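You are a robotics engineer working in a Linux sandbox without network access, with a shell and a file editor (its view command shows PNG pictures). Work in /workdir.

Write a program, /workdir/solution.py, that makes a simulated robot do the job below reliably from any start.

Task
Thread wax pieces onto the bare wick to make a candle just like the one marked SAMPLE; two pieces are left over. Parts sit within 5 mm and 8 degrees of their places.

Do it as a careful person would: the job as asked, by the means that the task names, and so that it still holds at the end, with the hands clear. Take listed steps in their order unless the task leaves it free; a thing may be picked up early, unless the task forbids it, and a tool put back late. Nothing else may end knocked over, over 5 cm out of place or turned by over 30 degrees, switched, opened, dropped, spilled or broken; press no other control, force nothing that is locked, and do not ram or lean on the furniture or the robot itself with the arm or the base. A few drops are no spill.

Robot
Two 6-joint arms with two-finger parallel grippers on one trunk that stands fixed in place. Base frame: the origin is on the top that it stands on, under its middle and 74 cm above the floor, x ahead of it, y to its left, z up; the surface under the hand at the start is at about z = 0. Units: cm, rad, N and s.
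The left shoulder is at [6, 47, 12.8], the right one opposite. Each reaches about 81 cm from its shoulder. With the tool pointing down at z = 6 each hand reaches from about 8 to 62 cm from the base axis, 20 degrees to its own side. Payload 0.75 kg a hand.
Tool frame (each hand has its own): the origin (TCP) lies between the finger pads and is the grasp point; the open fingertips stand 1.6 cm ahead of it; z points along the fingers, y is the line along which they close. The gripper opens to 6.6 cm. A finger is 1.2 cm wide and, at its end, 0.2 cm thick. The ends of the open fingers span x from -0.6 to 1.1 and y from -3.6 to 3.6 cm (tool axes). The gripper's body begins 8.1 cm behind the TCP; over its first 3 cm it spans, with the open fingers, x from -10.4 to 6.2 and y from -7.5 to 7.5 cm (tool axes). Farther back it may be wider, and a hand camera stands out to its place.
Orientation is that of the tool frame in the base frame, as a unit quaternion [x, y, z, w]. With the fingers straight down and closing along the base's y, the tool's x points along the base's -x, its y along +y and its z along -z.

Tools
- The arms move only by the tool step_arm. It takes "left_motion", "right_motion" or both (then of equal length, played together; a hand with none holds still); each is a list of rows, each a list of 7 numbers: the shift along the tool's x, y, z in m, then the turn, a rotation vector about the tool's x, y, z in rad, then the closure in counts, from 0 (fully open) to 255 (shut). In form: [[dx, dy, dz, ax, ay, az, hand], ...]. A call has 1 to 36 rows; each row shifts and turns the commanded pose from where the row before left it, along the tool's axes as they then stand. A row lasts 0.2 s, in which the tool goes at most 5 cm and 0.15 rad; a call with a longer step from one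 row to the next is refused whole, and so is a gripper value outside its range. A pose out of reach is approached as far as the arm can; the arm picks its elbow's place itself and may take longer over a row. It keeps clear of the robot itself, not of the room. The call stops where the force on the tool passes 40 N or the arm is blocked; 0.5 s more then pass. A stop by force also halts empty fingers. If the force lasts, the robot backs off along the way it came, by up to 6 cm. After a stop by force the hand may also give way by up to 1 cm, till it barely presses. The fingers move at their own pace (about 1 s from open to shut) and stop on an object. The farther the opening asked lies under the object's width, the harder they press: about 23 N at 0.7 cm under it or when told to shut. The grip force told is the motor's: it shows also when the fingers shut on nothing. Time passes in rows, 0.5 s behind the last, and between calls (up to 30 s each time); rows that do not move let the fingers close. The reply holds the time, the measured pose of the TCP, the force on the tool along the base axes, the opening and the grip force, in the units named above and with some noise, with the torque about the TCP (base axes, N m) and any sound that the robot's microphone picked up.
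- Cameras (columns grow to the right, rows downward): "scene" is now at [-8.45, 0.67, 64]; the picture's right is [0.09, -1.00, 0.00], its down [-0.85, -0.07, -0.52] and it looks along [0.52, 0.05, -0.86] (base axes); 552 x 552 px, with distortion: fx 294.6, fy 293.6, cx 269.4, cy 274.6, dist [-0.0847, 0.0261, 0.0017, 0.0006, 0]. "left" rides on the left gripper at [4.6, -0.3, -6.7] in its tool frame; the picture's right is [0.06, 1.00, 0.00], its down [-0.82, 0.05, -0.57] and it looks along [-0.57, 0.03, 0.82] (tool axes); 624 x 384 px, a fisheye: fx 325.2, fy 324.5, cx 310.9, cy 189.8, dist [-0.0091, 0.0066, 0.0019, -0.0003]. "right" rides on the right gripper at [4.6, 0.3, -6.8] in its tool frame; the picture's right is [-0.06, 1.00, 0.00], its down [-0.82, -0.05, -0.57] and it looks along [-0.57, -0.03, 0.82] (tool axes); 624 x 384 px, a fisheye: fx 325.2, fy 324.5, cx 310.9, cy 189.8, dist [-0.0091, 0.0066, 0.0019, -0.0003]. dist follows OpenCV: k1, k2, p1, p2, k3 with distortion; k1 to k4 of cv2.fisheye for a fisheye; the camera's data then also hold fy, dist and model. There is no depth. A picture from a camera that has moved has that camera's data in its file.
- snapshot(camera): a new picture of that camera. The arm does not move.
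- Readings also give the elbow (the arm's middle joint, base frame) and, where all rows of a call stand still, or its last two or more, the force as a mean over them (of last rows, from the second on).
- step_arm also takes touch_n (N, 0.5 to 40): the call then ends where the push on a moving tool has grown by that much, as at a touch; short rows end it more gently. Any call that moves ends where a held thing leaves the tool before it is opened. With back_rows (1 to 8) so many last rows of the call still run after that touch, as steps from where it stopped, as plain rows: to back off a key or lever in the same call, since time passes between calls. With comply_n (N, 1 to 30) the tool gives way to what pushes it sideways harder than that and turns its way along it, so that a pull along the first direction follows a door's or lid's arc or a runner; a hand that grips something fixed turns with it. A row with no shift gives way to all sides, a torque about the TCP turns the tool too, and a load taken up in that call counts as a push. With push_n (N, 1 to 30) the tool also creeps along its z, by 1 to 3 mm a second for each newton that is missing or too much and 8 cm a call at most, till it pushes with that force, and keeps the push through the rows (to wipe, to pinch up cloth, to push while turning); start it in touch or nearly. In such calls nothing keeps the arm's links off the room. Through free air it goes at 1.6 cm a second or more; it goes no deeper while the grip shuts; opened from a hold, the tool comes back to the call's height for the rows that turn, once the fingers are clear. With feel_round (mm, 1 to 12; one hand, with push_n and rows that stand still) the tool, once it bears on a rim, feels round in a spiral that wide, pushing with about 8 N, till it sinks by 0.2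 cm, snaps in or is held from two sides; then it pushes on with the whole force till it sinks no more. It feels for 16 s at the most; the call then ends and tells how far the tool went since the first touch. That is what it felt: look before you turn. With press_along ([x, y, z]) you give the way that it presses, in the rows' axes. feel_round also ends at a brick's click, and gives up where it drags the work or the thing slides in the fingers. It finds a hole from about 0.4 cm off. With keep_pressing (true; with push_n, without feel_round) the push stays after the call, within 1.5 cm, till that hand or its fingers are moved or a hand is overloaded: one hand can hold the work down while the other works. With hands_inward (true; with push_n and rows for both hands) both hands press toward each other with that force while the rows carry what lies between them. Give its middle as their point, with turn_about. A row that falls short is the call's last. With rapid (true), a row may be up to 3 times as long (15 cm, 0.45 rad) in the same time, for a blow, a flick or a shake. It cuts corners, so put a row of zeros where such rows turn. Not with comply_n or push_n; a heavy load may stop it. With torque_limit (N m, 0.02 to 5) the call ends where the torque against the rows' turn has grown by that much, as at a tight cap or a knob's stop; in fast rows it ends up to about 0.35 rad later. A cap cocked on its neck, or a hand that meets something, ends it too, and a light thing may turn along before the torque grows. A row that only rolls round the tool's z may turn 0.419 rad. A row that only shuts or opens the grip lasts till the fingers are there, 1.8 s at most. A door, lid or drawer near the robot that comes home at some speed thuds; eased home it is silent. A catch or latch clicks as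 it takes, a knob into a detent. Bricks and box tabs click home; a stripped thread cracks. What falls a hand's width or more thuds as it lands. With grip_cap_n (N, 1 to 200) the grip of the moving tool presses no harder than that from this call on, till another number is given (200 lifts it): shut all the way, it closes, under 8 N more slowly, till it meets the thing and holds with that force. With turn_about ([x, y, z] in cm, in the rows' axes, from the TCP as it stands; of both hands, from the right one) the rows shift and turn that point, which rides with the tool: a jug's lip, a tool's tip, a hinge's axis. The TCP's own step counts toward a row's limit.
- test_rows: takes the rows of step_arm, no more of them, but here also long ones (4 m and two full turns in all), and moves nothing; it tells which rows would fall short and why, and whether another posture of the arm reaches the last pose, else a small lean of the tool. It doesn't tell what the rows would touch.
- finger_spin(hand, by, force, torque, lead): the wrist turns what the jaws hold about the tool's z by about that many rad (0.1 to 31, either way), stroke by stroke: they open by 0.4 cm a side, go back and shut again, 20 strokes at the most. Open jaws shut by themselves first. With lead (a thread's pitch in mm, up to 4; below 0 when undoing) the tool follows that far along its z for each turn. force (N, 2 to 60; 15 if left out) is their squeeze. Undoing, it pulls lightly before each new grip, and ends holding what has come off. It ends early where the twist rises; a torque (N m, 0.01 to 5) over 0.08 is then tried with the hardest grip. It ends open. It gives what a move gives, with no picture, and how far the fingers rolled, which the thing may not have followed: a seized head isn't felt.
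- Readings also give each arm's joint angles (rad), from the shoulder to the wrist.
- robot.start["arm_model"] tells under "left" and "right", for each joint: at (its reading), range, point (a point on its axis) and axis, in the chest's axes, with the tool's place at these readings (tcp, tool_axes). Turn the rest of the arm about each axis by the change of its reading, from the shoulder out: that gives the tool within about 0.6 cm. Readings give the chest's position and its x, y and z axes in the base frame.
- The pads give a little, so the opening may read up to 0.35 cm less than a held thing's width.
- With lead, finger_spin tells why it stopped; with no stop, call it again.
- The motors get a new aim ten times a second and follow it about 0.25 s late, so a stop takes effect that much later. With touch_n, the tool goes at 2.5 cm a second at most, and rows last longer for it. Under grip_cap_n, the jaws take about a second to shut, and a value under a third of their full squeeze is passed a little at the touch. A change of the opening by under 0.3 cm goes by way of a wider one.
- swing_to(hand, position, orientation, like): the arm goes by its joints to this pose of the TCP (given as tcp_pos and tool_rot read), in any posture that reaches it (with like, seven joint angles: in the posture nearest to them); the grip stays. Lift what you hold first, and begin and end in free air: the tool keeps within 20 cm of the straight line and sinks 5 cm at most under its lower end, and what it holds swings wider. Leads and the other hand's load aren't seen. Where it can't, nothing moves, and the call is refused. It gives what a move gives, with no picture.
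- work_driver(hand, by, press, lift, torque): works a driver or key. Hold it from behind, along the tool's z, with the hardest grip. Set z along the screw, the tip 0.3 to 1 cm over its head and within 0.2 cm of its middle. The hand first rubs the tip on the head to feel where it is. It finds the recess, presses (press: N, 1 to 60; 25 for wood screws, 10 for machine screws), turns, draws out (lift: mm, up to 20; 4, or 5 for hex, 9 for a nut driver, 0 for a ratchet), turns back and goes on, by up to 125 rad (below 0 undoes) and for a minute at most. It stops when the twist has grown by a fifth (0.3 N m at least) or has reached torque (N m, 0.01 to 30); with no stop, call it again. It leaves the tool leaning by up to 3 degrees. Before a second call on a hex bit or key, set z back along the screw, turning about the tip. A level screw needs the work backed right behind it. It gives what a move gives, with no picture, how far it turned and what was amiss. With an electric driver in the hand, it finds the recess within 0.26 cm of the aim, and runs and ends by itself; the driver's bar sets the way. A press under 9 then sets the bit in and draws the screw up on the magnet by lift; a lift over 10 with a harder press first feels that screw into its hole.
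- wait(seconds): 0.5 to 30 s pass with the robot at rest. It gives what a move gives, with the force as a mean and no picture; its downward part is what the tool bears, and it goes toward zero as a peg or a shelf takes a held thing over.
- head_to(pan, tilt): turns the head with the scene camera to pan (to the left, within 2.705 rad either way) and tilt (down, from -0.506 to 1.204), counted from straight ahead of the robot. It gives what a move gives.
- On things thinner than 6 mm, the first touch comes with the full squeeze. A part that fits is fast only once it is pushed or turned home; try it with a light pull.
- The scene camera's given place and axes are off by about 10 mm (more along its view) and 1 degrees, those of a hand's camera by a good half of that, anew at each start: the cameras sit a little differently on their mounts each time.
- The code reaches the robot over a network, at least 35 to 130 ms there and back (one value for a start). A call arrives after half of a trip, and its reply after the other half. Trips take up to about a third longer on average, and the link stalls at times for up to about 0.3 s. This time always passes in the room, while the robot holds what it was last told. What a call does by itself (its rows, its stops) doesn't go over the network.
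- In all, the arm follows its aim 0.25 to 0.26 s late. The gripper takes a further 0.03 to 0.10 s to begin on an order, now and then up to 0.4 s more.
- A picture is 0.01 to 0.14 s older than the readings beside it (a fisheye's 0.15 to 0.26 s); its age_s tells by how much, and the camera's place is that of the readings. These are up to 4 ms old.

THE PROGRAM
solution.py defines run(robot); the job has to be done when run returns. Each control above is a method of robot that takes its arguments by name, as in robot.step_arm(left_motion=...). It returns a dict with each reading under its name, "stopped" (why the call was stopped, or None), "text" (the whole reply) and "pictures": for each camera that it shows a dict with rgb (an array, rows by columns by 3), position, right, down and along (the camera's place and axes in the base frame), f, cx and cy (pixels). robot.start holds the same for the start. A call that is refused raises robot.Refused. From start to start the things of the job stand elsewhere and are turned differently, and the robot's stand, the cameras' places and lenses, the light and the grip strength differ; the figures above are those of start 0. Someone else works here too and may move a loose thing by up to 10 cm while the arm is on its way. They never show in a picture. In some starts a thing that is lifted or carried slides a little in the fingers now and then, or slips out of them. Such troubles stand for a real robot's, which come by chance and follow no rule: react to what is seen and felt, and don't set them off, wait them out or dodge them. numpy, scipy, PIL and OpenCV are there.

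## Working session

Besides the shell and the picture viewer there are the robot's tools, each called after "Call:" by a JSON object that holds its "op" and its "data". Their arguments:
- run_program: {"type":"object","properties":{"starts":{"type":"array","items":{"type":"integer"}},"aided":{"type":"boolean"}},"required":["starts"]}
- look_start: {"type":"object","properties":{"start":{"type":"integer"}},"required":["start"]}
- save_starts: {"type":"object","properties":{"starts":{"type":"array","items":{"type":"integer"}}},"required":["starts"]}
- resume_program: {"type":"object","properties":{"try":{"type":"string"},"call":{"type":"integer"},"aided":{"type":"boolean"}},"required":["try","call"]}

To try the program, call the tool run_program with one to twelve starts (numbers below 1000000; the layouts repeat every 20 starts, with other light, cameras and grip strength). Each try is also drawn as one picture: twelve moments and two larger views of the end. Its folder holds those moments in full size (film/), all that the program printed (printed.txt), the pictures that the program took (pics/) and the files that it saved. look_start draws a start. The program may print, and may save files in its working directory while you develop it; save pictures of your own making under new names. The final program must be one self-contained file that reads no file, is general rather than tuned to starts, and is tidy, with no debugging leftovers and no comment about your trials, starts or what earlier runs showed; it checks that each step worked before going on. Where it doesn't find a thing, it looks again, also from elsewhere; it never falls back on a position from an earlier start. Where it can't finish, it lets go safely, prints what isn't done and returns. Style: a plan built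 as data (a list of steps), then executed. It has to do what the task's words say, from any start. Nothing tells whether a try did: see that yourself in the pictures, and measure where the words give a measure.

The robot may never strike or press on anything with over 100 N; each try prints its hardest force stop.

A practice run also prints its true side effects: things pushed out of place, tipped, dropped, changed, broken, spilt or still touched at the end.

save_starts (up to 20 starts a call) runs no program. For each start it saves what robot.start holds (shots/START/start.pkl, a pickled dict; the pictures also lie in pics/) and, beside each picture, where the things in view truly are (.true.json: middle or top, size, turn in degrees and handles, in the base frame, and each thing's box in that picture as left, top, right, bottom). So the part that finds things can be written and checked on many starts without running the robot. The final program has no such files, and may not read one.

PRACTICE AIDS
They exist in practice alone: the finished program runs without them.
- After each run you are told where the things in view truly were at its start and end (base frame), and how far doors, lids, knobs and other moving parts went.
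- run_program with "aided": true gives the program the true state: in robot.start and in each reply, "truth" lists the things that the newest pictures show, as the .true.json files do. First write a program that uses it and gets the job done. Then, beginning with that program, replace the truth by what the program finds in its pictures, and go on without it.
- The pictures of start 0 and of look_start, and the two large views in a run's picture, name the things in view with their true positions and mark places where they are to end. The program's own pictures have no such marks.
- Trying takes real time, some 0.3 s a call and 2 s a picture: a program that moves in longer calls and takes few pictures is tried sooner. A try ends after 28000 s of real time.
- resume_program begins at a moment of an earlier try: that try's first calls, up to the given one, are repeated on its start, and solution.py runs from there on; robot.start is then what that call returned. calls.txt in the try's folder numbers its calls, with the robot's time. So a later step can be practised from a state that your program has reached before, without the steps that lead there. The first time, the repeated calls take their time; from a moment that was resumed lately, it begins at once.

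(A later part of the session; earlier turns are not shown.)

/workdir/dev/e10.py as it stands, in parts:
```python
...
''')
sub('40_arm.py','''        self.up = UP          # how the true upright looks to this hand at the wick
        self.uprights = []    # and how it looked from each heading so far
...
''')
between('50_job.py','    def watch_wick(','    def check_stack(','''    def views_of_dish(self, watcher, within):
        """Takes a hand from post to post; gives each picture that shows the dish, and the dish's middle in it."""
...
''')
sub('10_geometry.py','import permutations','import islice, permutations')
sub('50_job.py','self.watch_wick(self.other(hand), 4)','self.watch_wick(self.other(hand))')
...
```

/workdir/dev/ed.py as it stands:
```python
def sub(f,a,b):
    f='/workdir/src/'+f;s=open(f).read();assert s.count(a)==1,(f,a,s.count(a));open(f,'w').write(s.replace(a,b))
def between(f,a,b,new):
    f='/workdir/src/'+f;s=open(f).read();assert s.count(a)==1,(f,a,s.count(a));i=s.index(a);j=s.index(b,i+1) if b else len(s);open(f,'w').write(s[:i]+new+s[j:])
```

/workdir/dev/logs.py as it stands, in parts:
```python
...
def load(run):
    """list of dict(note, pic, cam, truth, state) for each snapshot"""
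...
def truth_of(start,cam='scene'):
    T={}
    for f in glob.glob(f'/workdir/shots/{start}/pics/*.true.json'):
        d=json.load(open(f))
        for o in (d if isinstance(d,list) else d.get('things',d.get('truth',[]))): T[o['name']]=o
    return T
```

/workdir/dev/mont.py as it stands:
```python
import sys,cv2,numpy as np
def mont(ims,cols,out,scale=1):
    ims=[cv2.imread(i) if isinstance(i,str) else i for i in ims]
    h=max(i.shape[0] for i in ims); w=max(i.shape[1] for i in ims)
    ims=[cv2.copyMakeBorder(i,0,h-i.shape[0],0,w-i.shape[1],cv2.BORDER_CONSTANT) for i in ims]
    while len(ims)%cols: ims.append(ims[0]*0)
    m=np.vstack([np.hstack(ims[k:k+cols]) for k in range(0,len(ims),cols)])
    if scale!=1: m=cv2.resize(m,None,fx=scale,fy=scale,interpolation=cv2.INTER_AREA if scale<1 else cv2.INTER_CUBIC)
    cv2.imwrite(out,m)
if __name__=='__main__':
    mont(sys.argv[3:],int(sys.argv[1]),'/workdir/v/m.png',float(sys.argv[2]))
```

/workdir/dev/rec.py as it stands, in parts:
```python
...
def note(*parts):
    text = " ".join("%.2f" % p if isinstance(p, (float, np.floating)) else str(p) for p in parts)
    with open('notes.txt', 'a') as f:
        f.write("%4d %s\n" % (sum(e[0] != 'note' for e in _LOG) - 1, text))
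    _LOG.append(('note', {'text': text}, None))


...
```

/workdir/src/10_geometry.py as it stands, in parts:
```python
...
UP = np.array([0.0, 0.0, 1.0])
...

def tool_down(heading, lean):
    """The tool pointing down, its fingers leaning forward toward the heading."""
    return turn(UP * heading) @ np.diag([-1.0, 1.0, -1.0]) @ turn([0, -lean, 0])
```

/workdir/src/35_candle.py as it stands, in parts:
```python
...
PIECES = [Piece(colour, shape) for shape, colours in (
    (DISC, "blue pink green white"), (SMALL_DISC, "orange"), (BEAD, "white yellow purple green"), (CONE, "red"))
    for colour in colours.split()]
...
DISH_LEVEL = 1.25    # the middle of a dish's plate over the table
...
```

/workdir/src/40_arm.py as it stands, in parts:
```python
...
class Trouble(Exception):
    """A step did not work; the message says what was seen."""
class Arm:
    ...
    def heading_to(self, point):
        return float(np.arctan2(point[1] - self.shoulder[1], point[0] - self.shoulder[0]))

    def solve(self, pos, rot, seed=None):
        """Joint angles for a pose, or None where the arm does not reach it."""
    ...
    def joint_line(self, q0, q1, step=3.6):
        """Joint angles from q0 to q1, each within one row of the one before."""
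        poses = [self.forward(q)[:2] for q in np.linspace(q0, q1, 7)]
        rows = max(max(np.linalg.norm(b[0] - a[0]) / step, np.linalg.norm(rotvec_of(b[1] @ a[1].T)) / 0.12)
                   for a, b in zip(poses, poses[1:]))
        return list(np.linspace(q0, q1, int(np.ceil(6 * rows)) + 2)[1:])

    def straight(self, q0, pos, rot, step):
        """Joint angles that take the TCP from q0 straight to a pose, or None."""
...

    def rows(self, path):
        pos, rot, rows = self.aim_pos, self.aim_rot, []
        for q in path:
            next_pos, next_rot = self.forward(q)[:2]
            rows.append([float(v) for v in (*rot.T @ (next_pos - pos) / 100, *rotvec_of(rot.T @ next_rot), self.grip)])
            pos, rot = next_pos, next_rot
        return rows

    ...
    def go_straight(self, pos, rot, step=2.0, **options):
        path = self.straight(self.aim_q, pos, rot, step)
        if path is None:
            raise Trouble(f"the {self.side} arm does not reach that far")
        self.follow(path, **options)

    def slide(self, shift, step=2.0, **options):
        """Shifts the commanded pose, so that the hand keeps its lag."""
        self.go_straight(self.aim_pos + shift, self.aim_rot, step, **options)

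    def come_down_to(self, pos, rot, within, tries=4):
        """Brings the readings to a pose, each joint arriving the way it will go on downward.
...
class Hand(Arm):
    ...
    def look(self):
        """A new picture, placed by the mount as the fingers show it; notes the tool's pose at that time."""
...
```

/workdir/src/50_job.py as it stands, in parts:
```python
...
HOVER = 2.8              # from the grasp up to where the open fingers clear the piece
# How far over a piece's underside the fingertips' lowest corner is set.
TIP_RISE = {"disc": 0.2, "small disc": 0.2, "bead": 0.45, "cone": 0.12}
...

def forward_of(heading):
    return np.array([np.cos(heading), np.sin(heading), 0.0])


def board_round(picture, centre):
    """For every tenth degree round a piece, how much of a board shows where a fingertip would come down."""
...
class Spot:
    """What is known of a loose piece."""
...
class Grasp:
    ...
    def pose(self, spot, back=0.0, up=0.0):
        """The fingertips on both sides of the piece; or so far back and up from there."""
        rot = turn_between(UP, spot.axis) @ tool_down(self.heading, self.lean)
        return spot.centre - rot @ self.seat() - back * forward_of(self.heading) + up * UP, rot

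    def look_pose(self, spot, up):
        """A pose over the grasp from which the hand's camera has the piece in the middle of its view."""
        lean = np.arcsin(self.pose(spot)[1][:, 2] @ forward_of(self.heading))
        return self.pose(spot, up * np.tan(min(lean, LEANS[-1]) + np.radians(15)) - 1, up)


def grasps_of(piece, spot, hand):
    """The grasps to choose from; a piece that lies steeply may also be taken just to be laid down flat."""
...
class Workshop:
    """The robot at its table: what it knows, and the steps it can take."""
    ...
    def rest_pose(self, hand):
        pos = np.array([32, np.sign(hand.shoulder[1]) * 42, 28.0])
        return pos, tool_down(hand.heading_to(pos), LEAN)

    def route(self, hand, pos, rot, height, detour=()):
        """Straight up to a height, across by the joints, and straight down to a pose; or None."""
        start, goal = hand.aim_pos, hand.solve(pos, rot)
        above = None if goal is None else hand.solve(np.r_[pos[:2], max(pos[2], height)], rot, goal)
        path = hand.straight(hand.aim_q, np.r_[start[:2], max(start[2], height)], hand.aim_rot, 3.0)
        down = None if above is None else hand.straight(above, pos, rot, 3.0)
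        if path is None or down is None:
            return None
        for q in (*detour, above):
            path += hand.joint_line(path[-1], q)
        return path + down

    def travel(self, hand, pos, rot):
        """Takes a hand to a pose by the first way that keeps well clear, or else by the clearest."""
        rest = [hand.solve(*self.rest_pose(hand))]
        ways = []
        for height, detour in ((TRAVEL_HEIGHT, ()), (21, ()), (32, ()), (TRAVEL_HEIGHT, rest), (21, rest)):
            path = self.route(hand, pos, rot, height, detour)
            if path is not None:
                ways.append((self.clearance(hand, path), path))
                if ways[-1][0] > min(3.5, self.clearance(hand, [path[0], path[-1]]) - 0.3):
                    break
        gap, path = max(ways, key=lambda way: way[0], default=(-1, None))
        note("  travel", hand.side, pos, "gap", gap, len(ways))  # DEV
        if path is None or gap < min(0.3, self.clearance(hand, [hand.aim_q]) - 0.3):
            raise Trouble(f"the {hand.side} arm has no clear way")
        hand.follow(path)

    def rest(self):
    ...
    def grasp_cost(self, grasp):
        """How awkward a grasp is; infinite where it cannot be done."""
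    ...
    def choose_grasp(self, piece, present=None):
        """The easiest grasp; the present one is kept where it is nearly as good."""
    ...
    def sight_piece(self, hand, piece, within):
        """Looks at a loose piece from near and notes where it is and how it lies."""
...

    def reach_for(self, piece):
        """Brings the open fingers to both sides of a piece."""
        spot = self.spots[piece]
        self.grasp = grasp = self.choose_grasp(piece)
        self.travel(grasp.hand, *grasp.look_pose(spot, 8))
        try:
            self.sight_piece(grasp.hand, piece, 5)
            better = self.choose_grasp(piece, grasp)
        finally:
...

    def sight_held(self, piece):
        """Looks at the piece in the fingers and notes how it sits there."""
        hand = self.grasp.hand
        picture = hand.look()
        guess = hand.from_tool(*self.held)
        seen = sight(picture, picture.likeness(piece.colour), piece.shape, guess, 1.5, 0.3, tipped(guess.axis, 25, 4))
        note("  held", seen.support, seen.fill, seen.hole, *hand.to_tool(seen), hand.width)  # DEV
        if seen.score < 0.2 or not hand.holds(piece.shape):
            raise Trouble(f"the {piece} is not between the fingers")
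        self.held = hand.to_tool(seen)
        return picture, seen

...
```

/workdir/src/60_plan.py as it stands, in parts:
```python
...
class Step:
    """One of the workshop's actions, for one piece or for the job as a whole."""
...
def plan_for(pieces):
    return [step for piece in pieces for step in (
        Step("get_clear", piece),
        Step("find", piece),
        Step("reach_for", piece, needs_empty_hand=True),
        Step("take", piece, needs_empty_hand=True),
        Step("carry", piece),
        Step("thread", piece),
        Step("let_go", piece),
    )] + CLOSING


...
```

View /workdir/v/m.png

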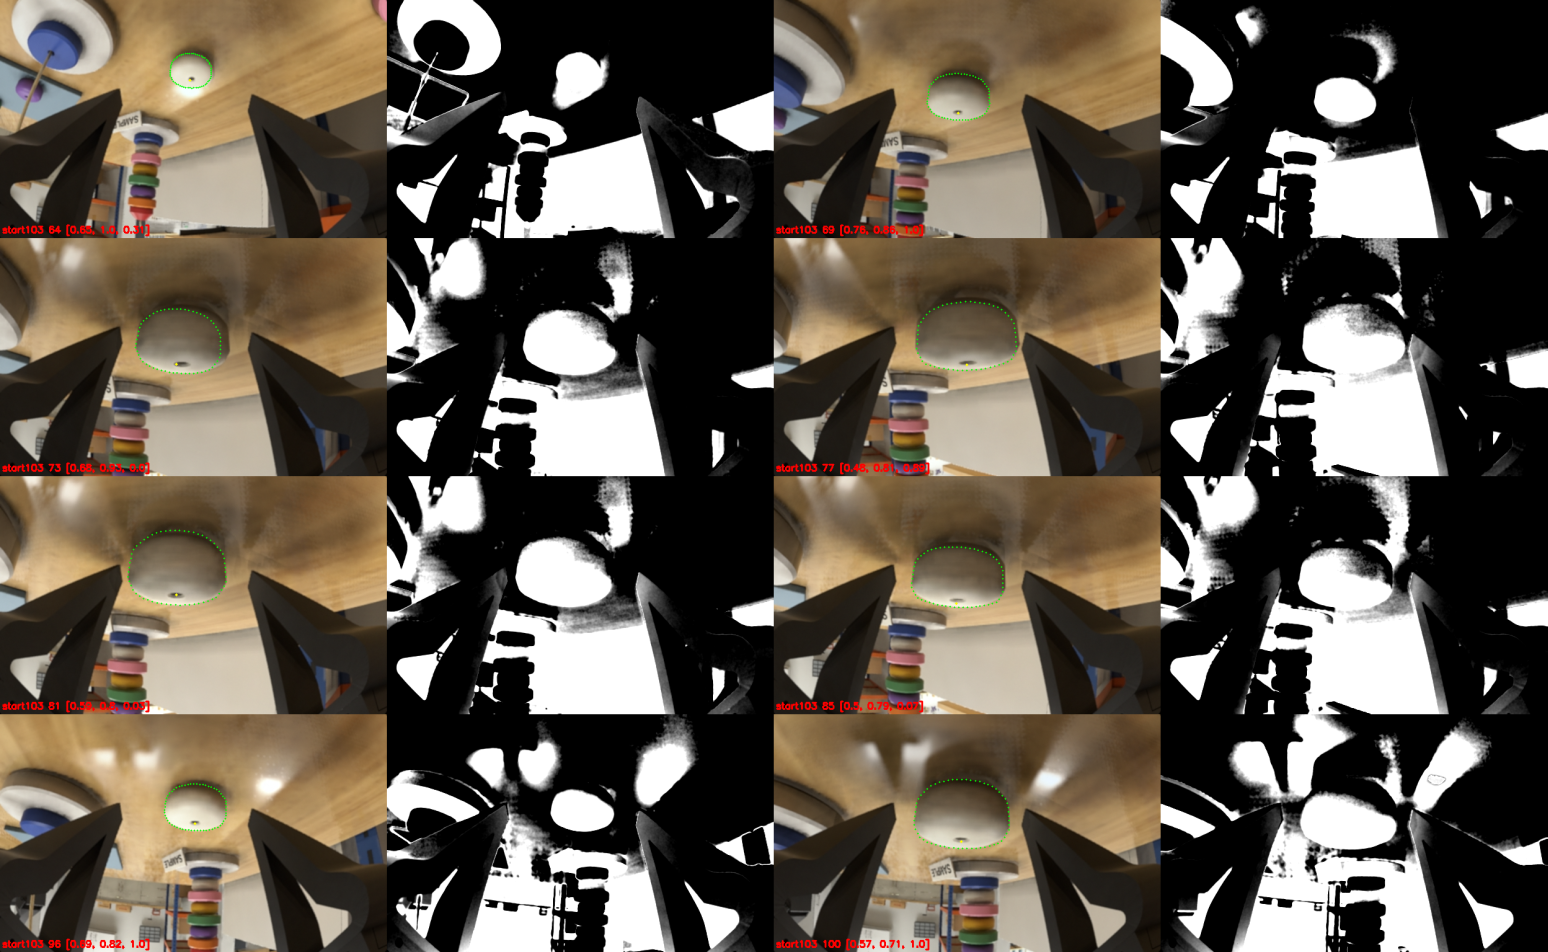

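```bash
cd /workdir/dev; cat > e11.py <<'E'
from ed import *
between('50_job.py','    def route(','    def travel(','''    def route(self, hand, pos, rot, height, detour=()):
        """Up to a height, across by the joints, and straight down to a pose; or None."""
        goal = hand.solve(pos, rot)
        above = None if goal is None else hand.solve(np.r_[pos[:2], max(pos[2], height)], rot, goal)
        down = None if above is None else hand.straight(above, pos, rot, 3.0)
        if down is None:
            return None
        path = hand.rise(height)
        for q in (*detour, above):
            path += hand.joint_line(path[-1], q)
        return path + down

''')
sub('40_arm.py','''    def rows(self, path):''','''    def rise(self, height):
        """Joint angles that take the TCP straight up to a height, or else as far up as it goes and then to an easy pose."""
        lifts = np.linspace(max(height - self.aim_pos[2], 0), 0, 8)
        paths = [self.straight(self.aim_q, self.aim_pos + lift * UP, self.aim_rot, 3.0) for lift in lifts]
        if paths[0] is not None:
            return paths[0]
        path = next((path for path in paths if path is not None), [self.aim_q])
        heading = self.heading_to(self.aim_pos)
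        reach = np.clip(np.linalg.norm((self.aim_pos - self.shoulder)[:2]), 28, 58)
        easy = self.solve(np.r_[(self.shoulder + reach * forward_of(heading))[:2], height], tool_down(heading, 0.6))
        return path + ([] if easy is None else self.joint_line(path[-1], easy))

    def rows(self, path):''')
sub('50_job.py','''def forward_of(heading):
    return np.array([np.cos(heading), np.sin(heading), 0.0])


''','')
sub('10_geometry.py','''def tool_down(''','''def forward_of(heading):
    return np.array([np.cos(heading), np.sin(heading), 0.0])


def tool_down(''')
between('50_job.py','    def reach_for(','    def sight_held(','''    def miss(self, piece, within):
        """By a new look, how far the hand is ahead of, beside and over its grasp; the piece is to have stayed put."""
        hand, spot = self.grasp.hand, self.spots[piece]
        before = spot.centre
        self.sight_piece(hand, piece, within)
        if np.linalg.norm(spot.centre - before) > within:
            raise Trouble(f"the {piece} has moved")
        miss = hand.pos - self.grasp.pose(spot)[0]
        note("  miss" if miss[2] < 1.5 else "  over", miss @ forward_of(self.grasp.heading), miss @ hand.rot[:, 1], miss[2])  # DEV
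        return np.abs([miss @ forward_of(self.grasp.heading), miss @ hand.rot[:, 1], miss[2]])

    def approach(self, piece):
        """Takes a hand to where it has a near look at a piece, and settles on a grasp by that look."""
        spot = self.spots[piece]
        self.grasp = grasp = self.choose_grasp(piece)
        self.travel(grasp.hand, *grasp.look_pose(spot, 8))
        try:
            self.sight_piece(grasp.hand, piece, 5)
            self.grasp = self.choose_grasp(piece, grasp)
        finally:
            self.tried_grasps.append(self.grasp)
        if self.grasp != grasp:
            if self.grasp.hand is not grasp.hand:
                self.rest()
            self.travel(self.grasp.hand, *self.grasp.look_pose(spot, 8))
            self.miss(piece, 3.5)

    def reach_round(self, piece):
        """Brings the open fingers to both sides of a piece."""
        grasp, hand, spot = self.grasp, self.grasp.hand, self.spots[piece]
        hand.go_straight(*grasp.look_pose(spot, 4))
        self.miss(piece, 2.5)
        hand.lag = None
        for allowed in np.outer([1.0, 1.1, 1.2, 1.3, 1.4, 1.6], MISS_ALLOWED):
            hand.come_down_to(*grasp.pose(spot, 0, HOVER), 0.2)
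            if np.all(self.miss(piece, 1.5)[:2] < allowed[:2]):
                hand.slide((grasp.pose(spot)[0] - hand.pos)[2] * UP, 0.7)
                if np.all(self.miss(piece, 1.5) < allowed):
                    return
                hand.slide(HOVER * UP)
        raise Trouble(f"the fingers do not get round the {piece}")

''')
sub('50_job.py','''# How far over a piece's underside''','''MISS_ALLOWED = (0.35, 0.45, 0.27)    # ahead of, beside and over a grasp
# How far over a piece's underside''')
sub('60_plan.py','''        Step("reach_for", piece, needs_empty_hand=True),
''','''        Step("approach", piece, needs_empty_hand=True),
        Step("reach_round", piece, needs_empty_hand=True),
''')
E
python3 e11.py; ./build.sh; cat t38.py
```

```text
from lib import *
class H: pass
for shape in (DISC,BEAD,CONE):
  for lean in LEANS:
    g=Grasp(Piece('x',shape),None,0.7,lean);sp=Spot(np.array([30,3,1.]),unit(np.array([.1,.2,1])),None)
    level,forward=turn_between(UP,sp.axis),forward_of(0.7);rot=level@tool_down(0.7,lean)
    old=sp.centre+level@((TIP_RISE[shape.name]-shape.height/2)*UP-0.15*forward)-rot@[0.9,0,1.6]
    print(g.pose(sp)[0]-old,g.seat())
sp=Spot(np.array([30,3,1.]),unit(np.array([1,.2,.5])),None)
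class Hd:
    def heading_to(s,p): return 0.
for g in list(grasps_of(Piece('x',DISC),sp,Hd()))[-12:]: print(np.degrees([g.heading,g.lean,np.arcsin(g.pose(sp)[1][:,2]@forward_of(g.heading))]))
```

```bash
cd /workdir/dev; cat > fake.py <<'E'
from logs import *; from lib import *
class Fake:
    Refused=KeyError
    def __init__(s,k): s.start=pickle.load(open(f'/workdir/shots/{k}/start.pkl','rb'))
    def test_rows(s,**k): return {'text':''}
name=lambda p:f"{p.colour} wax {p.shape.name.split()[-1]}"
def shop_of(k):
    w=Workshop(Fake(k));T={}
    for j in (k%20,k%20+20,k%20+40): T.update(truth_of(j))
    w.dish=np.r_[T['wick dish']['centre'][:2],DISH_LEVEL];w.sample=np.r_[T['sample candle']['centre'][:2],DISH_LEVEL]
    for h in w.hands:
        h.aim_pos,h.aim_rot=w.rest_pose(h);h.aim_q=h.solve(h.aim_pos,h.aim_rot);h.q=h.aim_q
    w.spots={p:Spot(np.array(T[name(p)]['centre']),UP,np.zeros(36)) for p in PIECES if name(p) in T}
    return w,T
E
cat > t47.py <<'E'
from fake import *
import time
w,T=shop_of(5);p=PIECES[0];w.spots={};print(w.dish,w.sample,[h.shoulder for h in w.hands])
P=np.array([o['centre'][:2] for k in range(20) for n,o in truth_of(k).items() if 'wax' in n and 'board' not in n])
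ys=np.arange(57,-3,-3)
print('    ',' '.join('%3d'%y for y in ys))
for x in range(63,-16,-3):
    row=[]
    for y in ys:
        w.spots[p]=Spot(np.array([x,y,.75]),UP,np.zeros(36));c=np.inf
        if np.linalg.norm(np.abs(P)*[0,1]+P*[1,0]-[x,y],axis=1).min()>11: row.append('   ');continue
        for h in w.hands:
            for g in sorted(grasps_of(p,w.spots[p],h),key=lambda g:abs(g.heading-h.heading_to(w.spots[p].centre))):
                c=min(c,w.grasp_cost(g))
                if c<6: break
            if c<6: break
        row.append('  X' if c==np.inf else '  .' if c<6 else '%3d'%c)
    print('%4d'%x,' '.join(row))
E
time python3 t47.py
```

```text
[24.1   5.    1.25] [51.   -0.2   1.25] [array([ 6.  , 46.99, 12.8 ]), array([  5.98, -47.01,  12.8 ])]
      57  54  51  48  45  42  39  36  33  30  27  24  21  18  15  12   9   6   3   0
  63                                                                                
  60                                       .   .   .           .                    
  57                               .   .   .   .   .   .   .   .   .   .  17   X   X
  54                           .   .   .   .   .   .   .   .   .   .   .  22   X   X
  51                   .   .   .   .   .   .   .   .   .   .   .   .   .  10  47   X
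  48               .   .   .   .   .   .   .   .   .   .   .   .   .   .   8  44  49
  45           .   .   .   .   .   .   .   .   .   .   .   .   .   .   .   .   9  16
  42           .   .   .   .   .   .   .   .   .   .   .   .   .   .   .   .   .   .
  39           .   .   .   .   .   .   .   .   .   .   .   .   .   .   .   .   .   .
  36           .   .   .   .   .   .   .   .   .   .   .   .   .   .   .   .   .   .
  33           .   .   .   .   .   .   .   .   .   .   .   .   .   .   .   .   .   .
  30           .   .   .   .   .   .   .   .   .   .   .   .   .   .   .   7  10   .
  27           .   .   .   .   .   .   .   .   .   .   .   .   .   .   8  25  21   .
  24           .   .   .   .   .   .   .   .   .   .   .   .   .   .  15  27  27   9
  21           .   .   .   .   .   .   .   .   .   .   .   .   .   .   7  24  21   .
  18           .  10   9   .   .   .   .   .   .   .   .   .   .   .   .   6   6   .
  15           X   X   X   X  10   .   .   .   .   .   .   .   .   .   .   .   6   .
  12               X   X   X   X   6   .   .   .   .   .   .   .   .   .   .   .   .
   9                       X   X  17   .   .   .   .   .   .   .   .   .   .   .   .
   6                       X   X  23   .   .   .   .   .   .   .   .   .   .   7  10
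   3                           X  17   .   .   .   .   .   .   .   .   .   .   X   X
   0                           X   6   .   .   .   .   .   .   .   .   .   8   X   X
  -3                          10   .   .   .   .   .   .   .   .   .   .   .   X    
  -6                               .   .   .   .   .   .   .   .   .   .   .   X    
  -9                                   .   .   .   .   .   .   .   .   .   .        
 -12                                       .   .   .   .   .       .                
 -15                                               .                                
real	1m4.191s
user	1m3.442s
sys	0m0.157s
```

Call:
{"op": "run_program", "data": {"starts": [105,100,101,106,112,114,116,117,118,120,121,122]}}

```text
start 105: the program ran to its end; ended at 515 s after 323 calls; force stops 0; side effects: none; picture: runs/020_start105/film.png
truly, at the start (base frame, cm): wick dish middle [24.1, 5.0, 8.9], turned -87.0 degrees; blue wax disc middle [37.9, 3.9, 0.8], turned -63.0 degrees; white wax bead middle [25.5, 17.2, 2.0], turned -90.0 degrees; pink wax disc middle [26.0, 42.7, 0.8], turned -46.0 degrees; yellow wax bead middle [15.2, -11.8, 1.6], turned -53.0 degrees; green wax disc middle [17.6, 24.3, 1.7], turned -29.0 degrees; purple wax bead middle [42.8, -24.6, 1.1], turned 74.0 degrees; orange wax disc middle [22.0, -34.7, 0.8], turned -38.0 degrees; red wax cone middle [42.7, 18.1, 1.1], turned -2.0 degrees; white wax disc middle [32.9, 19.6, 1.7], turned -90.0 degrees; colour board middle [26.5, -16.0, 0.5], turned -90.0 degrees; wax board middle [26.5, 26.0, 0.5], turned -90.0 degrees; green wax bead middle [20.1, -22.4, 2.0], turned -90.0 degrees; sample candle middle [51.0, -0.2, 8.9], turned -66.0 degrees
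truly, at the end (base frame, cm): wick dish middle [24.1, 4.9, 8.9], turned -87.0 degrees; blue wax disc middle [24.1, 4.9, 2.5], turned -36.0 degrees; white wax bead middle [24.3, 4.9, 4.4], turned -148.0 degrees; pink wax disc middle [24.2, 4.8, 6.2], turned -23.0 degrees; yellow wax bead middle [24.2, 5.0, 8.1], turned -144.0 degrees; green wax disc middle [24.2, 5.0, 9.9], turned 13.0 degrees; purple wax bead middle [24.1, 4.8, 11.8], turned 152.0 degrees; orange wax disc middle [24.2, 5.0, 13.6], turned -78.0 degrees; red wax cone middle [24.3, 4.9, 15.5], turned 0.0 degrees; wax board middle [26.5, 26.0, 0.5], turned -90.0 degrees; white wax disc middle [32.9, 19.6, 1.7], turned -90.0 degrees; green wax bead middle [20.1, -22.4, 2.0], turned -90.0 degrees; colour board middle [26.5, -16.0, 0.5], turned -90.0 degrees
The candle matches the sample.

start 100: the program ran to its end; ended at 563 s after 354 calls; force stops 0; side effects: none; picture: runs/020_start100/film.png
truly, at the start (base frame, cm): wick dish middle [29.4, 5.2, 8.9], turned -70.0 degrees; blue wax disc middle [10.4, 2.3, 0.8], turned 93.0 degrees; white wax bead middle [29.8, 32.2, 2.0], turned -168.0 degrees; pink wax disc middle [43.9, 35.1, 0.8], turned -52.0 degrees; yellow wax bead middle [35.3, -34.9, 1.1], turned 77.0 degrees; green wax disc middle [11.4, 28.7, 0.8], turned 158.0 degrees; purple wax bead middle [26.2, -34.1, 1.1], turned -161.0 degrees; orange wax disc middle [31.3, -9.1, 1.7], turned 10.0 degrees; red wax cone middle [23.6, 42.1, 1.1], turned 152.0 degrees; colour board middle [26.5, -16.0, 0.5], turned -90.0 degrees; sample candle middle [48.0, -8.0, 8.9], turned -72.0 degrees; green wax bead middle [20.1, -22.4, 2.0], turned -90.0 degrees; white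 wax disc middle [30.5, 19.0, 1.7], turned -96.0 degrees; wax board middle [24.8, 26.1, 0.5], turned -96.0 degrees
truly, at the end (base frame, cm): wick dish middle [29.4, 5.1, 8.9], turned -70.0 degrees; blue wax disc middle [29.3, 5.1, 2.5], turned 162.0 degrees; white wax bead middle [29.4, 5.0, 4.4], turned 117.0 degrees; pink wax disc middle [29.4, 5.0, 6.2], turned -123.0 degrees; yellow wax bead middle [29.3, 5.2, 8.1], turned 174.0 degrees; green wax disc middle [29.3, 5.0, 9.9], turned -85.0 degrees; purple wax bead middle [29.3, 5.2, 11.8], turned -53.0 degrees; orange wax disc middle [29.4, 5.2, 13.6], turned 85.0 degrees; red wax cone middle [29.3, 5.1, 15.5], turned -149.0 degrees; wax board middle [24.8, 26.1, 0.5], turned -96.0 degrees; green wax bead middle [20.1, -22.4, 2.0], turned -90.0 degrees; white wax disc middle [30.5, 19.0, 1.7], turned -96.0 degrees; colour board middle [26.5, -16.0, 0.5], turned -90.0 degrees; sample candle middle [48.0, -8.0, 8.9], turned -72.0 degrees
The candle matches the sample.

start 101: the program ran to its end; ended at 646 s after 402 calls; force stops 0; side effects: none; picture: runs/020_start101/film.png
truly, at the start (base frame, cm): wick dish middle [27.5, -7.7, 8.9], turned -2.0 degrees; blue wax disc middle [27.5, -23.7, 1.7], turned 66.0 degrees; white wax bead middle [8.0, -4.3, 1.1], turned 2.0 degrees; pink wax disc middle [39.5, 10.1, 0.8], turned 177.0 degrees; yellow wax bead middle [3.0, -18.0, 1.1], turned 78.0 degrees; green wax disc middle [23.7, 36.6, 0.8], turned 163.0 degrees; purple wax bead middle [15.1, -20.3, 2.0], turned 154.0 degrees; orange wax disc middle [40.3, -36.0, 0.8], turned 55.0 degrees; red wax cone middle [18.2, 21.5, 2.0], turned -165.0 degrees; white wax disc middle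 [28.5, 9.6, 1.7], turned -87.0 degrees; sample candle middle [43.0, -13.4, 8.9], turned -118.0 degrees; wax board middle [21.8, 15.7, 0.5], turned -87.0 degrees; colour board middle [21.5, -26.0, 0.5], turned -90.0 degrees; green wax bead middle [15.1, -32.4, 2.0], turned -90.0 degrees
truly, at the end (base frame, cm): wick dish middle [27.5, -7.7, 8.9], turned -2.0 degrees; blue wax disc middle [27.6, -7.7, 2.5], turned 16.0 degrees; white wax bead middle [27.6, -7.6, 4.4], turned -106.0 degrees; pink wax disc middle [27.5, -7.6, 6.2], turned 179.0 degrees; yellow wax bead middle [27.6, -7.6, 8.1], turned 8.0 degrees; green wax disc middle [27.5, -7.7, 9.9], turned 42.0 degrees; purple wax bead middle [27.6, -7.7, 11.8], turned -170.0 degrees; orange wax disc middle [27.6, -7.7, 13.6], turned 138.0 degrees; red wax cone middle [27.6, -7.7, 15.5], turned -124.0 degrees; green wax bead middle [15.1, -32.4, 2.0], turned -90.0 degrees; colour board middle [21.5, -26.0, 0.5], turned -90.0 degrees; sample candle middle [43.0, -13.4, 8.9], turned -118.0 degrees; wax board middle [21.7, 15.7, 0.5], turned -87.0 degrees; white wax disc middle [28.4, 9.6, 1.7], turned -87.0 degrees
carry: the right arm fell short (stopped in row 7 (right hand): the held thing left the tool; the commanded pose is now the measured one)
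The candle matches the sample.

start 106: the program ran to its end; ended at 549 s after 339 calls; force stops 0; side effects: none; picture: runs/020_start106/film.png
truly, at the start (base frame, cm): wick dish middle [23.2, -0.1, 8.9], turned -119.0 degrees; blue wax disc middle [36.4, 8.4, 0.8], turned -75.0 degrees; white wax bead middle [9.1, 4.8, 1.1], turned 150.0 degrees; pink wax disc middle [29.9, 30.1, 1.7], turned -38.0 degrees; yellow wax bead middle [26.2, -36.9, 1.1], turned -174.0 degrees; green wax disc middle [3.8, 25.8, 0.8], turned -131.0 degrees; purple wax bead middle [30.6, -26.9, 2.0], turned -175.0 degrees; orange wax disc middle [6.9, -14.4, 0.8], turned 166.0 degrees; red wax cone middle [12.2, -2.8, 1.1], turned 2.0 degrees; green wax bead middle [15.1, -27.4, 2.0], turned -90.0 degrees; sample candle middle [44.1, -18.6, 8.9], turned -90.0 degrees; colour board middle [21.5, -21.0, 0.5], turned -90.0 degrees; wax board middle [21.5, 21.0, 0.5], turned -90.0 degrees; white wax disc middle [27.9, 14.6, 1.7], turned -90.0 degrees
truly, at the end (base frame, cm): wick dish middle [23.2, 0.0, 8.9], turned -119.0 degrees; blue wax disc middle [23.2, 0.0, 2.5], turned -61.0 degrees; white wax bead middle [23.2, 0.0, 4.4], turned -170.0 degrees; pink wax disc middle [23.1, 0.0, 6.2], turned -129.0 degrees; yellow wax bead middle [23.1, 0.0, 8.1], turned 149.0 degrees; green wax disc middle [23.3, 0.1, 9.9], turned -16.0 degrees; purple wax bead middle [23.3, 0.0, 11.8], turned 164.0 degrees; orange wax disc middle [23.2, 0.1, 13.6], turned 99.0 degrees; red wax cone middle [23.2, 0.0, 15.5], turned -9.0 degrees; green wax bead middle [15.1, -27.4, 2.0], turned -90.0 degrees; sample candle middle [44.1, -18.6, 8.9], turned -90.0 degrees;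 wax board middle [21.5, 21.0, 0.5], turned -90.0 degrees; colour board middle [21.5, -21.0, 0.5], turned -90.0 degrees; white wax disc middle [27.9, 14.6, 1.7], turned -90.0 degrees
The candle matches the sample.

start 112: the program ran to its end; ended at 598 s after 378 calls; force stops 0; side effects: none; picture: runs/020_start112/film.png
truly, at the start (base frame, cm): wick dish middle [24.2, 0.7, 8.9], turned 36.0 degrees; blue wax disc middle [42.9, -28.6, 0.8], turned -178.0 degrees; white wax bead middle [10.7, 11.3, 1.7], turned 142.0 degrees; pink wax disc middle [-4.1, 24.7, 0.8], turned 28.0 degrees; yellow wax bead middle [30.7, -22.4, 2.0], turned 69.0 degrees; green wax disc middle [27.7, 22.3, 1.7], turned -54.0 degrees; purple wax bead middle [23.5, -15.1, 2.0], turned -179.0 degrees; orange wax disc middle [-1.1, -11.3, 0.8], turned -37.0 degrees; red wax cone middle [39.4, 6.7, 1.1], turned -10.0 degrees; white wax disc middle [27.9, 14.6, 1.7], turned -90.0 degrees; sample candle middle [43.7, -7.5, 8.9], turned -76.0 degrees; colour board middle [21.5, -21.0, 0.5], turned -90.0 degrees; wax board middle [21.5, 21.0, 0.5], turned -90.0 degrees; green wax bead middle [15.1, -27.4, 2.0], turned -90.0 degrees
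truly, at the end (base frame, cm): wick dish middle [24.2, 0.7, 8.9], turned 36.0 degrees; blue wax disc middle [24.2, 0.7, 2.5], turned -106.0 degrees; white wax bead middle [24.2, 0.7, 4.4], turned -106.0 degrees; pink wax disc middle [24.2, 0.6, 6.2], turned 29.0 degrees; yellow wax bead middle [24.3, 0.8, 8.1], turned 51.0 degrees; green wax disc middle [24.2, 0.6, 9.9], turned -37.0 degrees; purple wax bead middle [24.3, 0.7, 11.8], turned -127.0 degrees; orange wax disc middle [24.3, 0.6, 13.6], turned -18.0 degrees; red wax cone middle [24.2, 0.6, 15.5], turned -27.0 degrees; green wax bead middle [15.1, -27.4, 2.0], turned -90.0 degrees; colour board middle [21.5, -21.0, 0.5], turned -90.0 degrees; wax board middle [21.5, 21.1, 0.5], turned -90.0 degrees; white wax disc middle [27.9, 14.6, 1.7], turned -90.0 degrees; sample candle middle [43.7, -7.5, 8.9], turned -76.0 degrees
The candle matches the sample.

start 114: the program ran to its end; ended at 520 s after 323 calls; force stops 0; side effects: none; picture: runs/020_start114/film.png
truly, at the start (base frame, cm): wick dish middle [29.4, -7.0, 8.9], turned -109.0 degrees; blue wax disc middle [43.3, -37.0, 0.8], turned 132.0 degrees; white wax bead middle [19.8, 15.9, 2.0], turned 104.0 degrees; pink wax disc middle [45.4, 23.3, 0.8], turned -20.0 degrees; yellow wax bead middle [9.1, -7.6, 1.1], turned -151.0 degrees; green wax disc middle [29.8, 32.8, 0.8], turned -87.0 degrees; purple wax bead middle [28.6, -24.0, 2.0], turned -56.0 degrees; orange wax disc middle [14.5, -0.3, 0.8], turned -177.0 degrees; red wax cone middle [32.6, 21.8, 2.0], turned -134.0 degrees; white wax disc middle [32.9, 9.6, 1.7], turned -90.0 degrees; sample candle middle [48.8, -22.9, 8.9], turned -58.0 degrees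; wax board middle [26.5, 16.0, 0.5], turned -90.0 degrees; colour board middle [25.7, -27.5, 0.5], turned -89.0 degrees; green wax bead middle [19.4, -34.0, 2.0], turned -89.0 degrees
truly, at the end (base frame, cm): wick dish middle [29.4, -7.0, 8.9], turned -109.0 degrees; blue wax disc middle [29.5, -6.9, 2.5], turned 134.0 degrees; white wax bead middle [29.5, -6.9, 4.4], turned 146.0 degrees; pink wax disc middle [29.5, -7.0, 6.2], turned -25.0 degrees; yellow wax bead middle [29.5, -6.9, 8.1], turned 155.0 degrees; green wax disc middle [29.4, -7.0, 9.9], turned -76.0 degrees; purple wax bead middle [29.5, -6.9, 11.8], turned 5.0 degrees; orange wax disc middle [29.4, -6.9, 13.6], turned -131.0 degrees; red wax cone middle [29.5, -6.9, 15.5], turned -111.0 degrees; green wax bead middle [19.4, -34.0, 2.0], turned -89.0 degrees; colour board middle [25.7, -27.5, 0.5], turned -89.0 degrees; sample candle middle [48.8, -22.9, 8.9], turned -58.0 degrees; wax board middle [26.6, 16.0, 0.5], turned -90.0 degrees; white wax disc middle [33.0, 9.6, 1.7], turned -90.0 degrees
The candle matches the sample.

start 116: the program ran to its end; ended at 621 s after 387 calls; force stops 0; side effects: none; picture: runs/020_start116/film.png
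truly, at the start (base frame, cm): wick dish middle [34.6, 1.3, 8.9], turned -5.0 degrees; blue wax disc middle [39.0, -9.8, 1.4], turned -22.0 degrees; white wax bead middle [23.7, 9.7, 1.6], turned -176.0 degrees; pink wax disc middle [19.6, 0.7, 0.8], turned -136.0 degrees; yellow wax bead middle [31.7, -39.6, 1.1], turned 155.0 degrees; green wax disc middle [13.7, 34.7, 0.8], turned -79.0 degrees; purple wax bead middle [11.2, -12.7, 1.1], turned 105.0 degrees; orange wax disc middle [45.2, 3.1, 0.8], turned 15.0 degrees; red wax cone middle [41.6, 38.2, 1.1], turned 116.0 degrees; colour board middle [31.5, -21.0, 0.5], turned -90.0 degrees; white wax disc middle [38.9, 14.3, 1.7], turned -91.0 degrees; green wax bead middle [25.1, -27.4, 2.0], turned -90.0 degrees; sample candle middle [52.1, -18.6, 8.9], turned -94.0 degrees; wax board middle [32.7, 20.8, 0.5], turned -91.0 degrees
truly, at the end (base frame, cm): wick dish middle [34.6, 1.3, 8.9], turned -5.0 degrees; blue wax disc middle [34.7, 1.3, 2.5], turned -27.0 degrees; white wax bead middle [34.6, 1.2, 4.4], turned -139.0 degrees; pink wax disc middle [34.7, 1.2, 6.2], turned 176.0 degrees; yellow wax bead middle [34.7, 1.3, 8.1], turned -117.0 degrees; green wax disc middle [34.6, 1.2, 9.9], turned 116.0 degrees; purple wax bead middle [34.7, 1.3, 11.8], turned 128.0 degrees; orange wax disc middle [34.7, 1.3, 13.6], turned 65.0 degrees; red wax cone middle [34.7, 1.4, 15.5], turned 119.0 degrees; green wax bead middle [25.1, -27.4, 2.0], turned -90.0 degrees; colour board middle [31.5, -21.0, 0.5], turned -90.0 degrees; wax board middle [32.7, 20.9, 0.5], turned -92.0 degrees; sample candle middle [52.1, -18.6, 8.9], turned -94.0 degrees; white wax disc middle [38.9, 14.3, 1.7], turned -92.0 degrees
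reach_round: the pink disc is not where it was
The candle matches the sample.

start 117: the program ran to its end; ended at 526 s after 347 calls; force stops 0; side effects: none; picture: runs/020_start117/film.png
truly, at the start (base frame, cm): wick dish middle [33.3, -0.3, 8.9], turned -30.0 degrees; blue wax disc middle [46.6, 4.3, 0.8], turned 34.0 degrees; white wax bead middle [28.0, -15.8, 2.0], turned 171.0 degrees; pink wax disc middle [14.9, 7.7, 0.8], turned -72.0 degrees; yellow wax bead middle [38.6, -14.2, 2.0], turned -14.0 degrees; green wax disc middle [28.3, 16.4, 1.7], turned 41.0 degrees; purple wax bead middle [32.4, -38.3, 1.1], turned 100.0 degrees; orange wax disc middle [40.1, -35.6, 0.8], turned 50.0 degrees; red wax cone middle [46.9, 26.0, 1.1], turned -97.0 degrees; white wax disc middle [38.6, 15.9, 1.7], turned -90.0 degrees; wax board middle [32.2, 22.3, 0.5], turned -90.0 degrees; green wax bead middle [25.1, -27.4, 2.0], turned -90.0 degrees; sample candle middle [53.9, -11.2, 8.9], turned -76.0 degrees; colour board middle [31.5, -21.0, 0.5], turned -90.0 degrees
truly, at the end (base frame, cm): wick dish middle [33.3, -0.2, 8.9], turned -30.0 degrees; blue wax disc middle [33.3, -0.2, 2.5], turned 21.0 degrees; white wax bead middle [33.3, -0.2, 4.4], turned 146.0 degrees; pink wax disc middle [33.3, -0.4, 6.2], turned -23.0 degrees; yellow wax bead middle [33.3, -0.3, 8.1], turned -23.0 degrees; green wax disc middle [33.2, -0.3, 9.9], turned 63.0 degrees; purple wax bead middle [33.2, -0.3, 11.8], turned -175.0 degrees; orange wax disc middle [33.2, -0.3, 13.6], turned 140.0 degrees; red wax cone middle [33.2, -0.3, 15.5], turned -98.0 degrees; green wax bead middle [25.1, -27.4, 2.0], turned -90.0 degrees; wax board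 middle [32.2, 22.3, 0.5], turned -90.0 degrees; colour board middle [31.5, -21.0, 0.5], turned -90.0 degrees; white wax disc middle [38.6, 15.9, 1.7], turned -90.0 degrees; sample candle middle [53.9, -11.2, 8.9], turned -76.0 degrees
The candle matches the sample.

start 118: the program ran to its end; ended at 600 s after 366 calls; force stops 0; side effects: none; picture: runs/020_start118/film.png
truly, at the start (base frame, cm): wick dish middle [33.0, -1.4, 8.9], turned 104.0 degrees; blue wax disc middle [30.5, -40.4, 0.8], turned 180.0 degrees; white wax bead middle [15.0, -1.6, 1.1], turned 72.0 degrees; pink wax disc middle [27.0, 37.3, 0.8], turned -174.0 degrees; yellow wax bead middle [16.2, -15.0, 1.1], turned -136.0 degrees; green wax disc middle [47.6, 28.4, 0.8], turned -142.0 degrees; purple wax bead middle [48.6, -24.9, 1.1], turned 117.0 degrees; orange wax disc middle [46.3, 2.4, 0.8], turned -138.0 degrees; red wax cone middle [20.0, 16.3, 1.6], turned -2.0 degrees; white wax disc middle [37.9, 14.6, 1.7], turned -90.0 degrees; wax board middle [31.5, 21.0, 0.5], turned -90.0 degrees; colour board middle [31.5, -21.0, 0.5], turned -90.0 degrees; green wax bead middle [25.1, -27.4, 2.0], turned -90.0 degrees; sample candle middle [55.8, -12.5, 8.9], turned -96.0 degrees
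truly, at the end (base frame, cm): wick dish middle [33.0, -1.4, 8.9], turned 104.0 degrees; blue wax disc middle [32.9, -1.4, 2.5], turned -90.0 degrees; white wax bead middle [33.0, -1.3, 4.4], turned 22.0 degrees; pink wax disc middle [33.0, -1.4, 6.2], turned -162.0 degrees; yellow wax bead middle [33.1, -1.3, 8.1], turned -110.0 degrees; green wax disc middle [33.0, -1.3, 9.9], turned -140.0 degrees; purple wax bead middle [33.0, -1.3, 11.8], turned 180.0 degrees; orange wax disc middle [32.9, -1.5, 13.6], turned -136.0 degrees; red wax cone middle [33.0, -1.4, 15.5], turned -63.0 degrees; green wax bead middle [25.1, -27.4, 2.0], turned -90.0 degrees; wax board middle [31.5, 21.0, 0.5], turned -90.0 degrees; colour board middle [31.5, -21.0, 0.5], turned -90.0 degrees; white wax disc middle [37.9, 14.6, 1.7], turned -90.0 degrees; sample candle middle [55.8, -12.5, 8.9], turned -96.0 degrees
The candle matches the sample.

start 120: the program ran to its end; ended at 570 s after 356 calls; force stops 1, the hardest at 43 N; side effects: none; picture: runs/020_start120/film.png
truly, at the start (base frame, cm): wick dish middle [29.4, 5.2, 8.9], turned -70.0 degrees; blue wax disc middle [10.4, 2.3, 0.8], turned 93.0 degrees; white wax bead middle [29.8, 32.2, 2.0], turned -168.0 degrees; pink wax disc middle [43.9, 35.1, 0.8], turned -52.0 degrees; yellow wax bead middle [35.3, -34.9, 1.1], turned 77.0 degrees; green wax disc middle [11.4, 28.7, 0.8], turned 158.0 degrees; purple wax bead middle [26.2, -34.1, 1.1], turned -161.0 degrees; orange wax disc middle [31.3, -9.1, 1.7], turned 10.0 degrees; red wax cone middle [23.6, 42.1, 1.1], turned 152.0 degrees; white wax disc middle [30.5, 19.0, 1.7], turned -96.0 degrees; wax board middle [24.8, 26.1, 0.5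], turned -96.0 degrees; sample candle middle [48.0, -8.0, 8.9], turned -72.0 degrees; colour board middle [26.5, -16.0, 0.5], turned -90.0 degrees; green wax bead middle [20.1, -22.4, 2.0], turned -90.0 degrees
truly, at the end (base frame, cm): wick dish middle [20.9, 8.4, 8.9], turned -70.0 degrees; blue wax disc middle [21.1, 8.4, 2.5], turned 19.0 degrees; white wax bead middle [21.0, 8.4, 4.4], turned 109.0 degrees; pink wax disc middle [21.0, 8.3, 6.2], turned -132.0 degrees; yellow wax bead middle [20.9, 8.4, 8.1], turned -171.0 degrees; green wax disc middle [20.9, 8.4, 9.9], turned -93.0 degrees; purple wax bead middle [20.9, 8.5, 11.8], turned -43.0 degrees; orange wax disc middle [20.9, 8.5, 13.6], turned 91.0 degrees; red wax cone middle [21.0, 8.5, 15.5], turned -152.0 degrees; wax board middle [24.8, 26.1, 0.5], turned -96.0 degrees; green wax bead middle [20.1, -22.4, 2.0], turned -90.0 degrees; white wax disc middle [30.5, 19.0, 1.7], turned -96.0 degrees; colour board middle [26.5, -16.0, 0.5], turned -90.0 degrees; sample candle middle [48.0, -8.0, 8.9], turned -72.0 degrees
reach_round: the left arm fell short (stopped in row 4 (left hand): the force on the tool passed its limit at 43 N (the readings are from after the stop); the commanded pose is now the measured one)
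The candle matches the sample.

start 121: the program ran to its end; ended at 562 s after 358 calls; force stops 0; side effects: none; picture: runs/020_start121/film.png
truly, at the start (base frame, cm): wick dish middle [27.5, -7.7, 8.9], turned -2.0 degrees; blue wax disc middle [27.5, -23.7, 1.7], turned 66.0 degrees; white wax bead middle [8.0, -4.3, 1.1], turned 2.0 degrees; pink wax disc middle [39.5, 10.1, 0.8], turned 177.0 degrees; yellow wax bead middle [3.0, -18.0, 1.1], turned 78.0 degrees; green wax disc middle [23.7, 36.6, 0.8], turned 163.0 degrees; purple wax bead middle [15.1, -20.3, 2.0], turned 154.0 degrees; orange wax disc middle [40.3, -36.0, 0.8], turned 55.0 degrees; red wax cone middle [18.2, 21.5, 2.0], turned -165.0 degrees; white wax disc middle [28.5, 9.6, 1.7], turned -87.0 degrees; sample candle middle [43.0, -13.4, 8.9], turned -118.0 degrees; wax board middle [21.8, 15.7, 0.5], turned -87.0 degrees; colour board middle [21.5, -26.0, 0.5], turned -90.0 degrees; green wax bead middle [15.1, -32.4, 2.0], turned -90.0 degrees
truly, at the end (base frame, cm): wick dish middle [27.5, -7.7, 8.9], turned -2.0 degrees; blue wax disc middle [27.6, -7.6, 2.5], turned 15.0 degrees; white wax bead middle [27.6, -7.6, 4.4], turned -88.0 degrees; pink wax disc middle [27.4, -7.6, 6.2], turned 160.0 degrees; yellow wax bead middle [27.6, -7.6, 8.1], turned -1.0 degrees; green wax disc middle [27.5, -7.8, 9.9], turned 44.0 degrees; purple wax bead middle [27.6, -7.7, 11.8], turned -170.0 degrees; orange wax disc middle [27.6, -7.7, 13.6], turned 141.0 degrees; red wax cone middle [27.6, -7.7, 15.5], turned -122.0 degrees; green wax bead middle [15.1, -32.4, 2.0], turned -90.0 degrees; colour board middle [21.5, -26.0, 0.5], turned -90.0 degrees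; sample candle middle [43.0, -13.4, 8.9], turned -118.0 degrees; wax board middle [22.4, 15.4, 0.5], turned -88.0 degrees; white wax disc middle [29.0, 9.3, 1.7], turned -88.0 degrees
The candle matches the sample.

start 122: the program ran to its end; ended at 642 s after 407 calls; force stops 0; side effects: none; picture: runs/020_start122/film.png
truly, at the start (base frame, cm): wick dish middle [17.8, -3.1, 8.9], turned -178.0 degrees; blue wax disc middle [20.6, -36.6, 1.4], turned -76.0 degrees; white wax bead middle [18.8, 10.0, 2.0], turned -168.0 degrees; pink wax disc middle [44.9, 25.6, 0.8], turned 124.0 degrees; yellow wax bead middle [30.9, -2.8, 1.1], turned -98.0 degrees; green wax disc middle [-0.5, 27.4, 0.8], turned -122.0 degrees; purple wax bead middle [43.1, -35.1, 1.1], turned 48.0 degrees; orange wax disc middle [13.1, -23.3, 1.7], turned -102.0 degrees; red wax cone middle [18.0, 18.6, 2.0], turned -88.0 degrees; white wax disc middle [27.4, 9.8, 1.7], turned -84.0 degrees; wax board middle [20.3, 15.5, 0.5], turned -84.0 degrees; sample candle middle [45.8, -21.1, 8.9], turned -86.0 degrees; colour board middle [19.2, -25.8, 0.5], turned -87.0 degrees; green wax bead middle [13.2, -32.5, 2.0], turned -87.0 degrees
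truly, at the end (base frame, cm): wick dish middle [17.8, -2.7, 8.9], turned -178.0 degrees; blue wax disc middle [17.8, -2.6, 2.5], turned 44.0 degrees; white wax bead middle [17.7, -2.7, 4.4], turned -129.0 degrees; pink wax disc middle [17.7, -2.7, 6.2], turned 105.0 degrees; yellow wax bead middle [17.8, -2.7, 8.1], turned -96.0 degrees; green wax disc middle [17.8, -2.8, 9.9], turned -10.0 degrees; purple wax bead middle [17.9, -2.6, 11.8], turned 74.0 degrees; orange wax disc middle [17.8, -2.8, 13.6], turned -42.0 degrees; red wax cone middle [17.8, -2.7, 15.5], turned -50.0 degrees; green wax bead middle [13.2, -32.5, 2.0], turned -87.0 degrees; sample candle middle [45.8, -21.1, 8.9], turned -86.0 degrees; colour board middle [19.2, -25.8, 0.5], turned -87.0 degrees; wax board middle [20.3, 15.5, 0.5], turned -84.0 degrees; white wax disc middle [27.4, 9.8, 1.7], turned -84.0 degrees
thread: the blue disc does not come to rest over the wick
The candle matches the sample.
```

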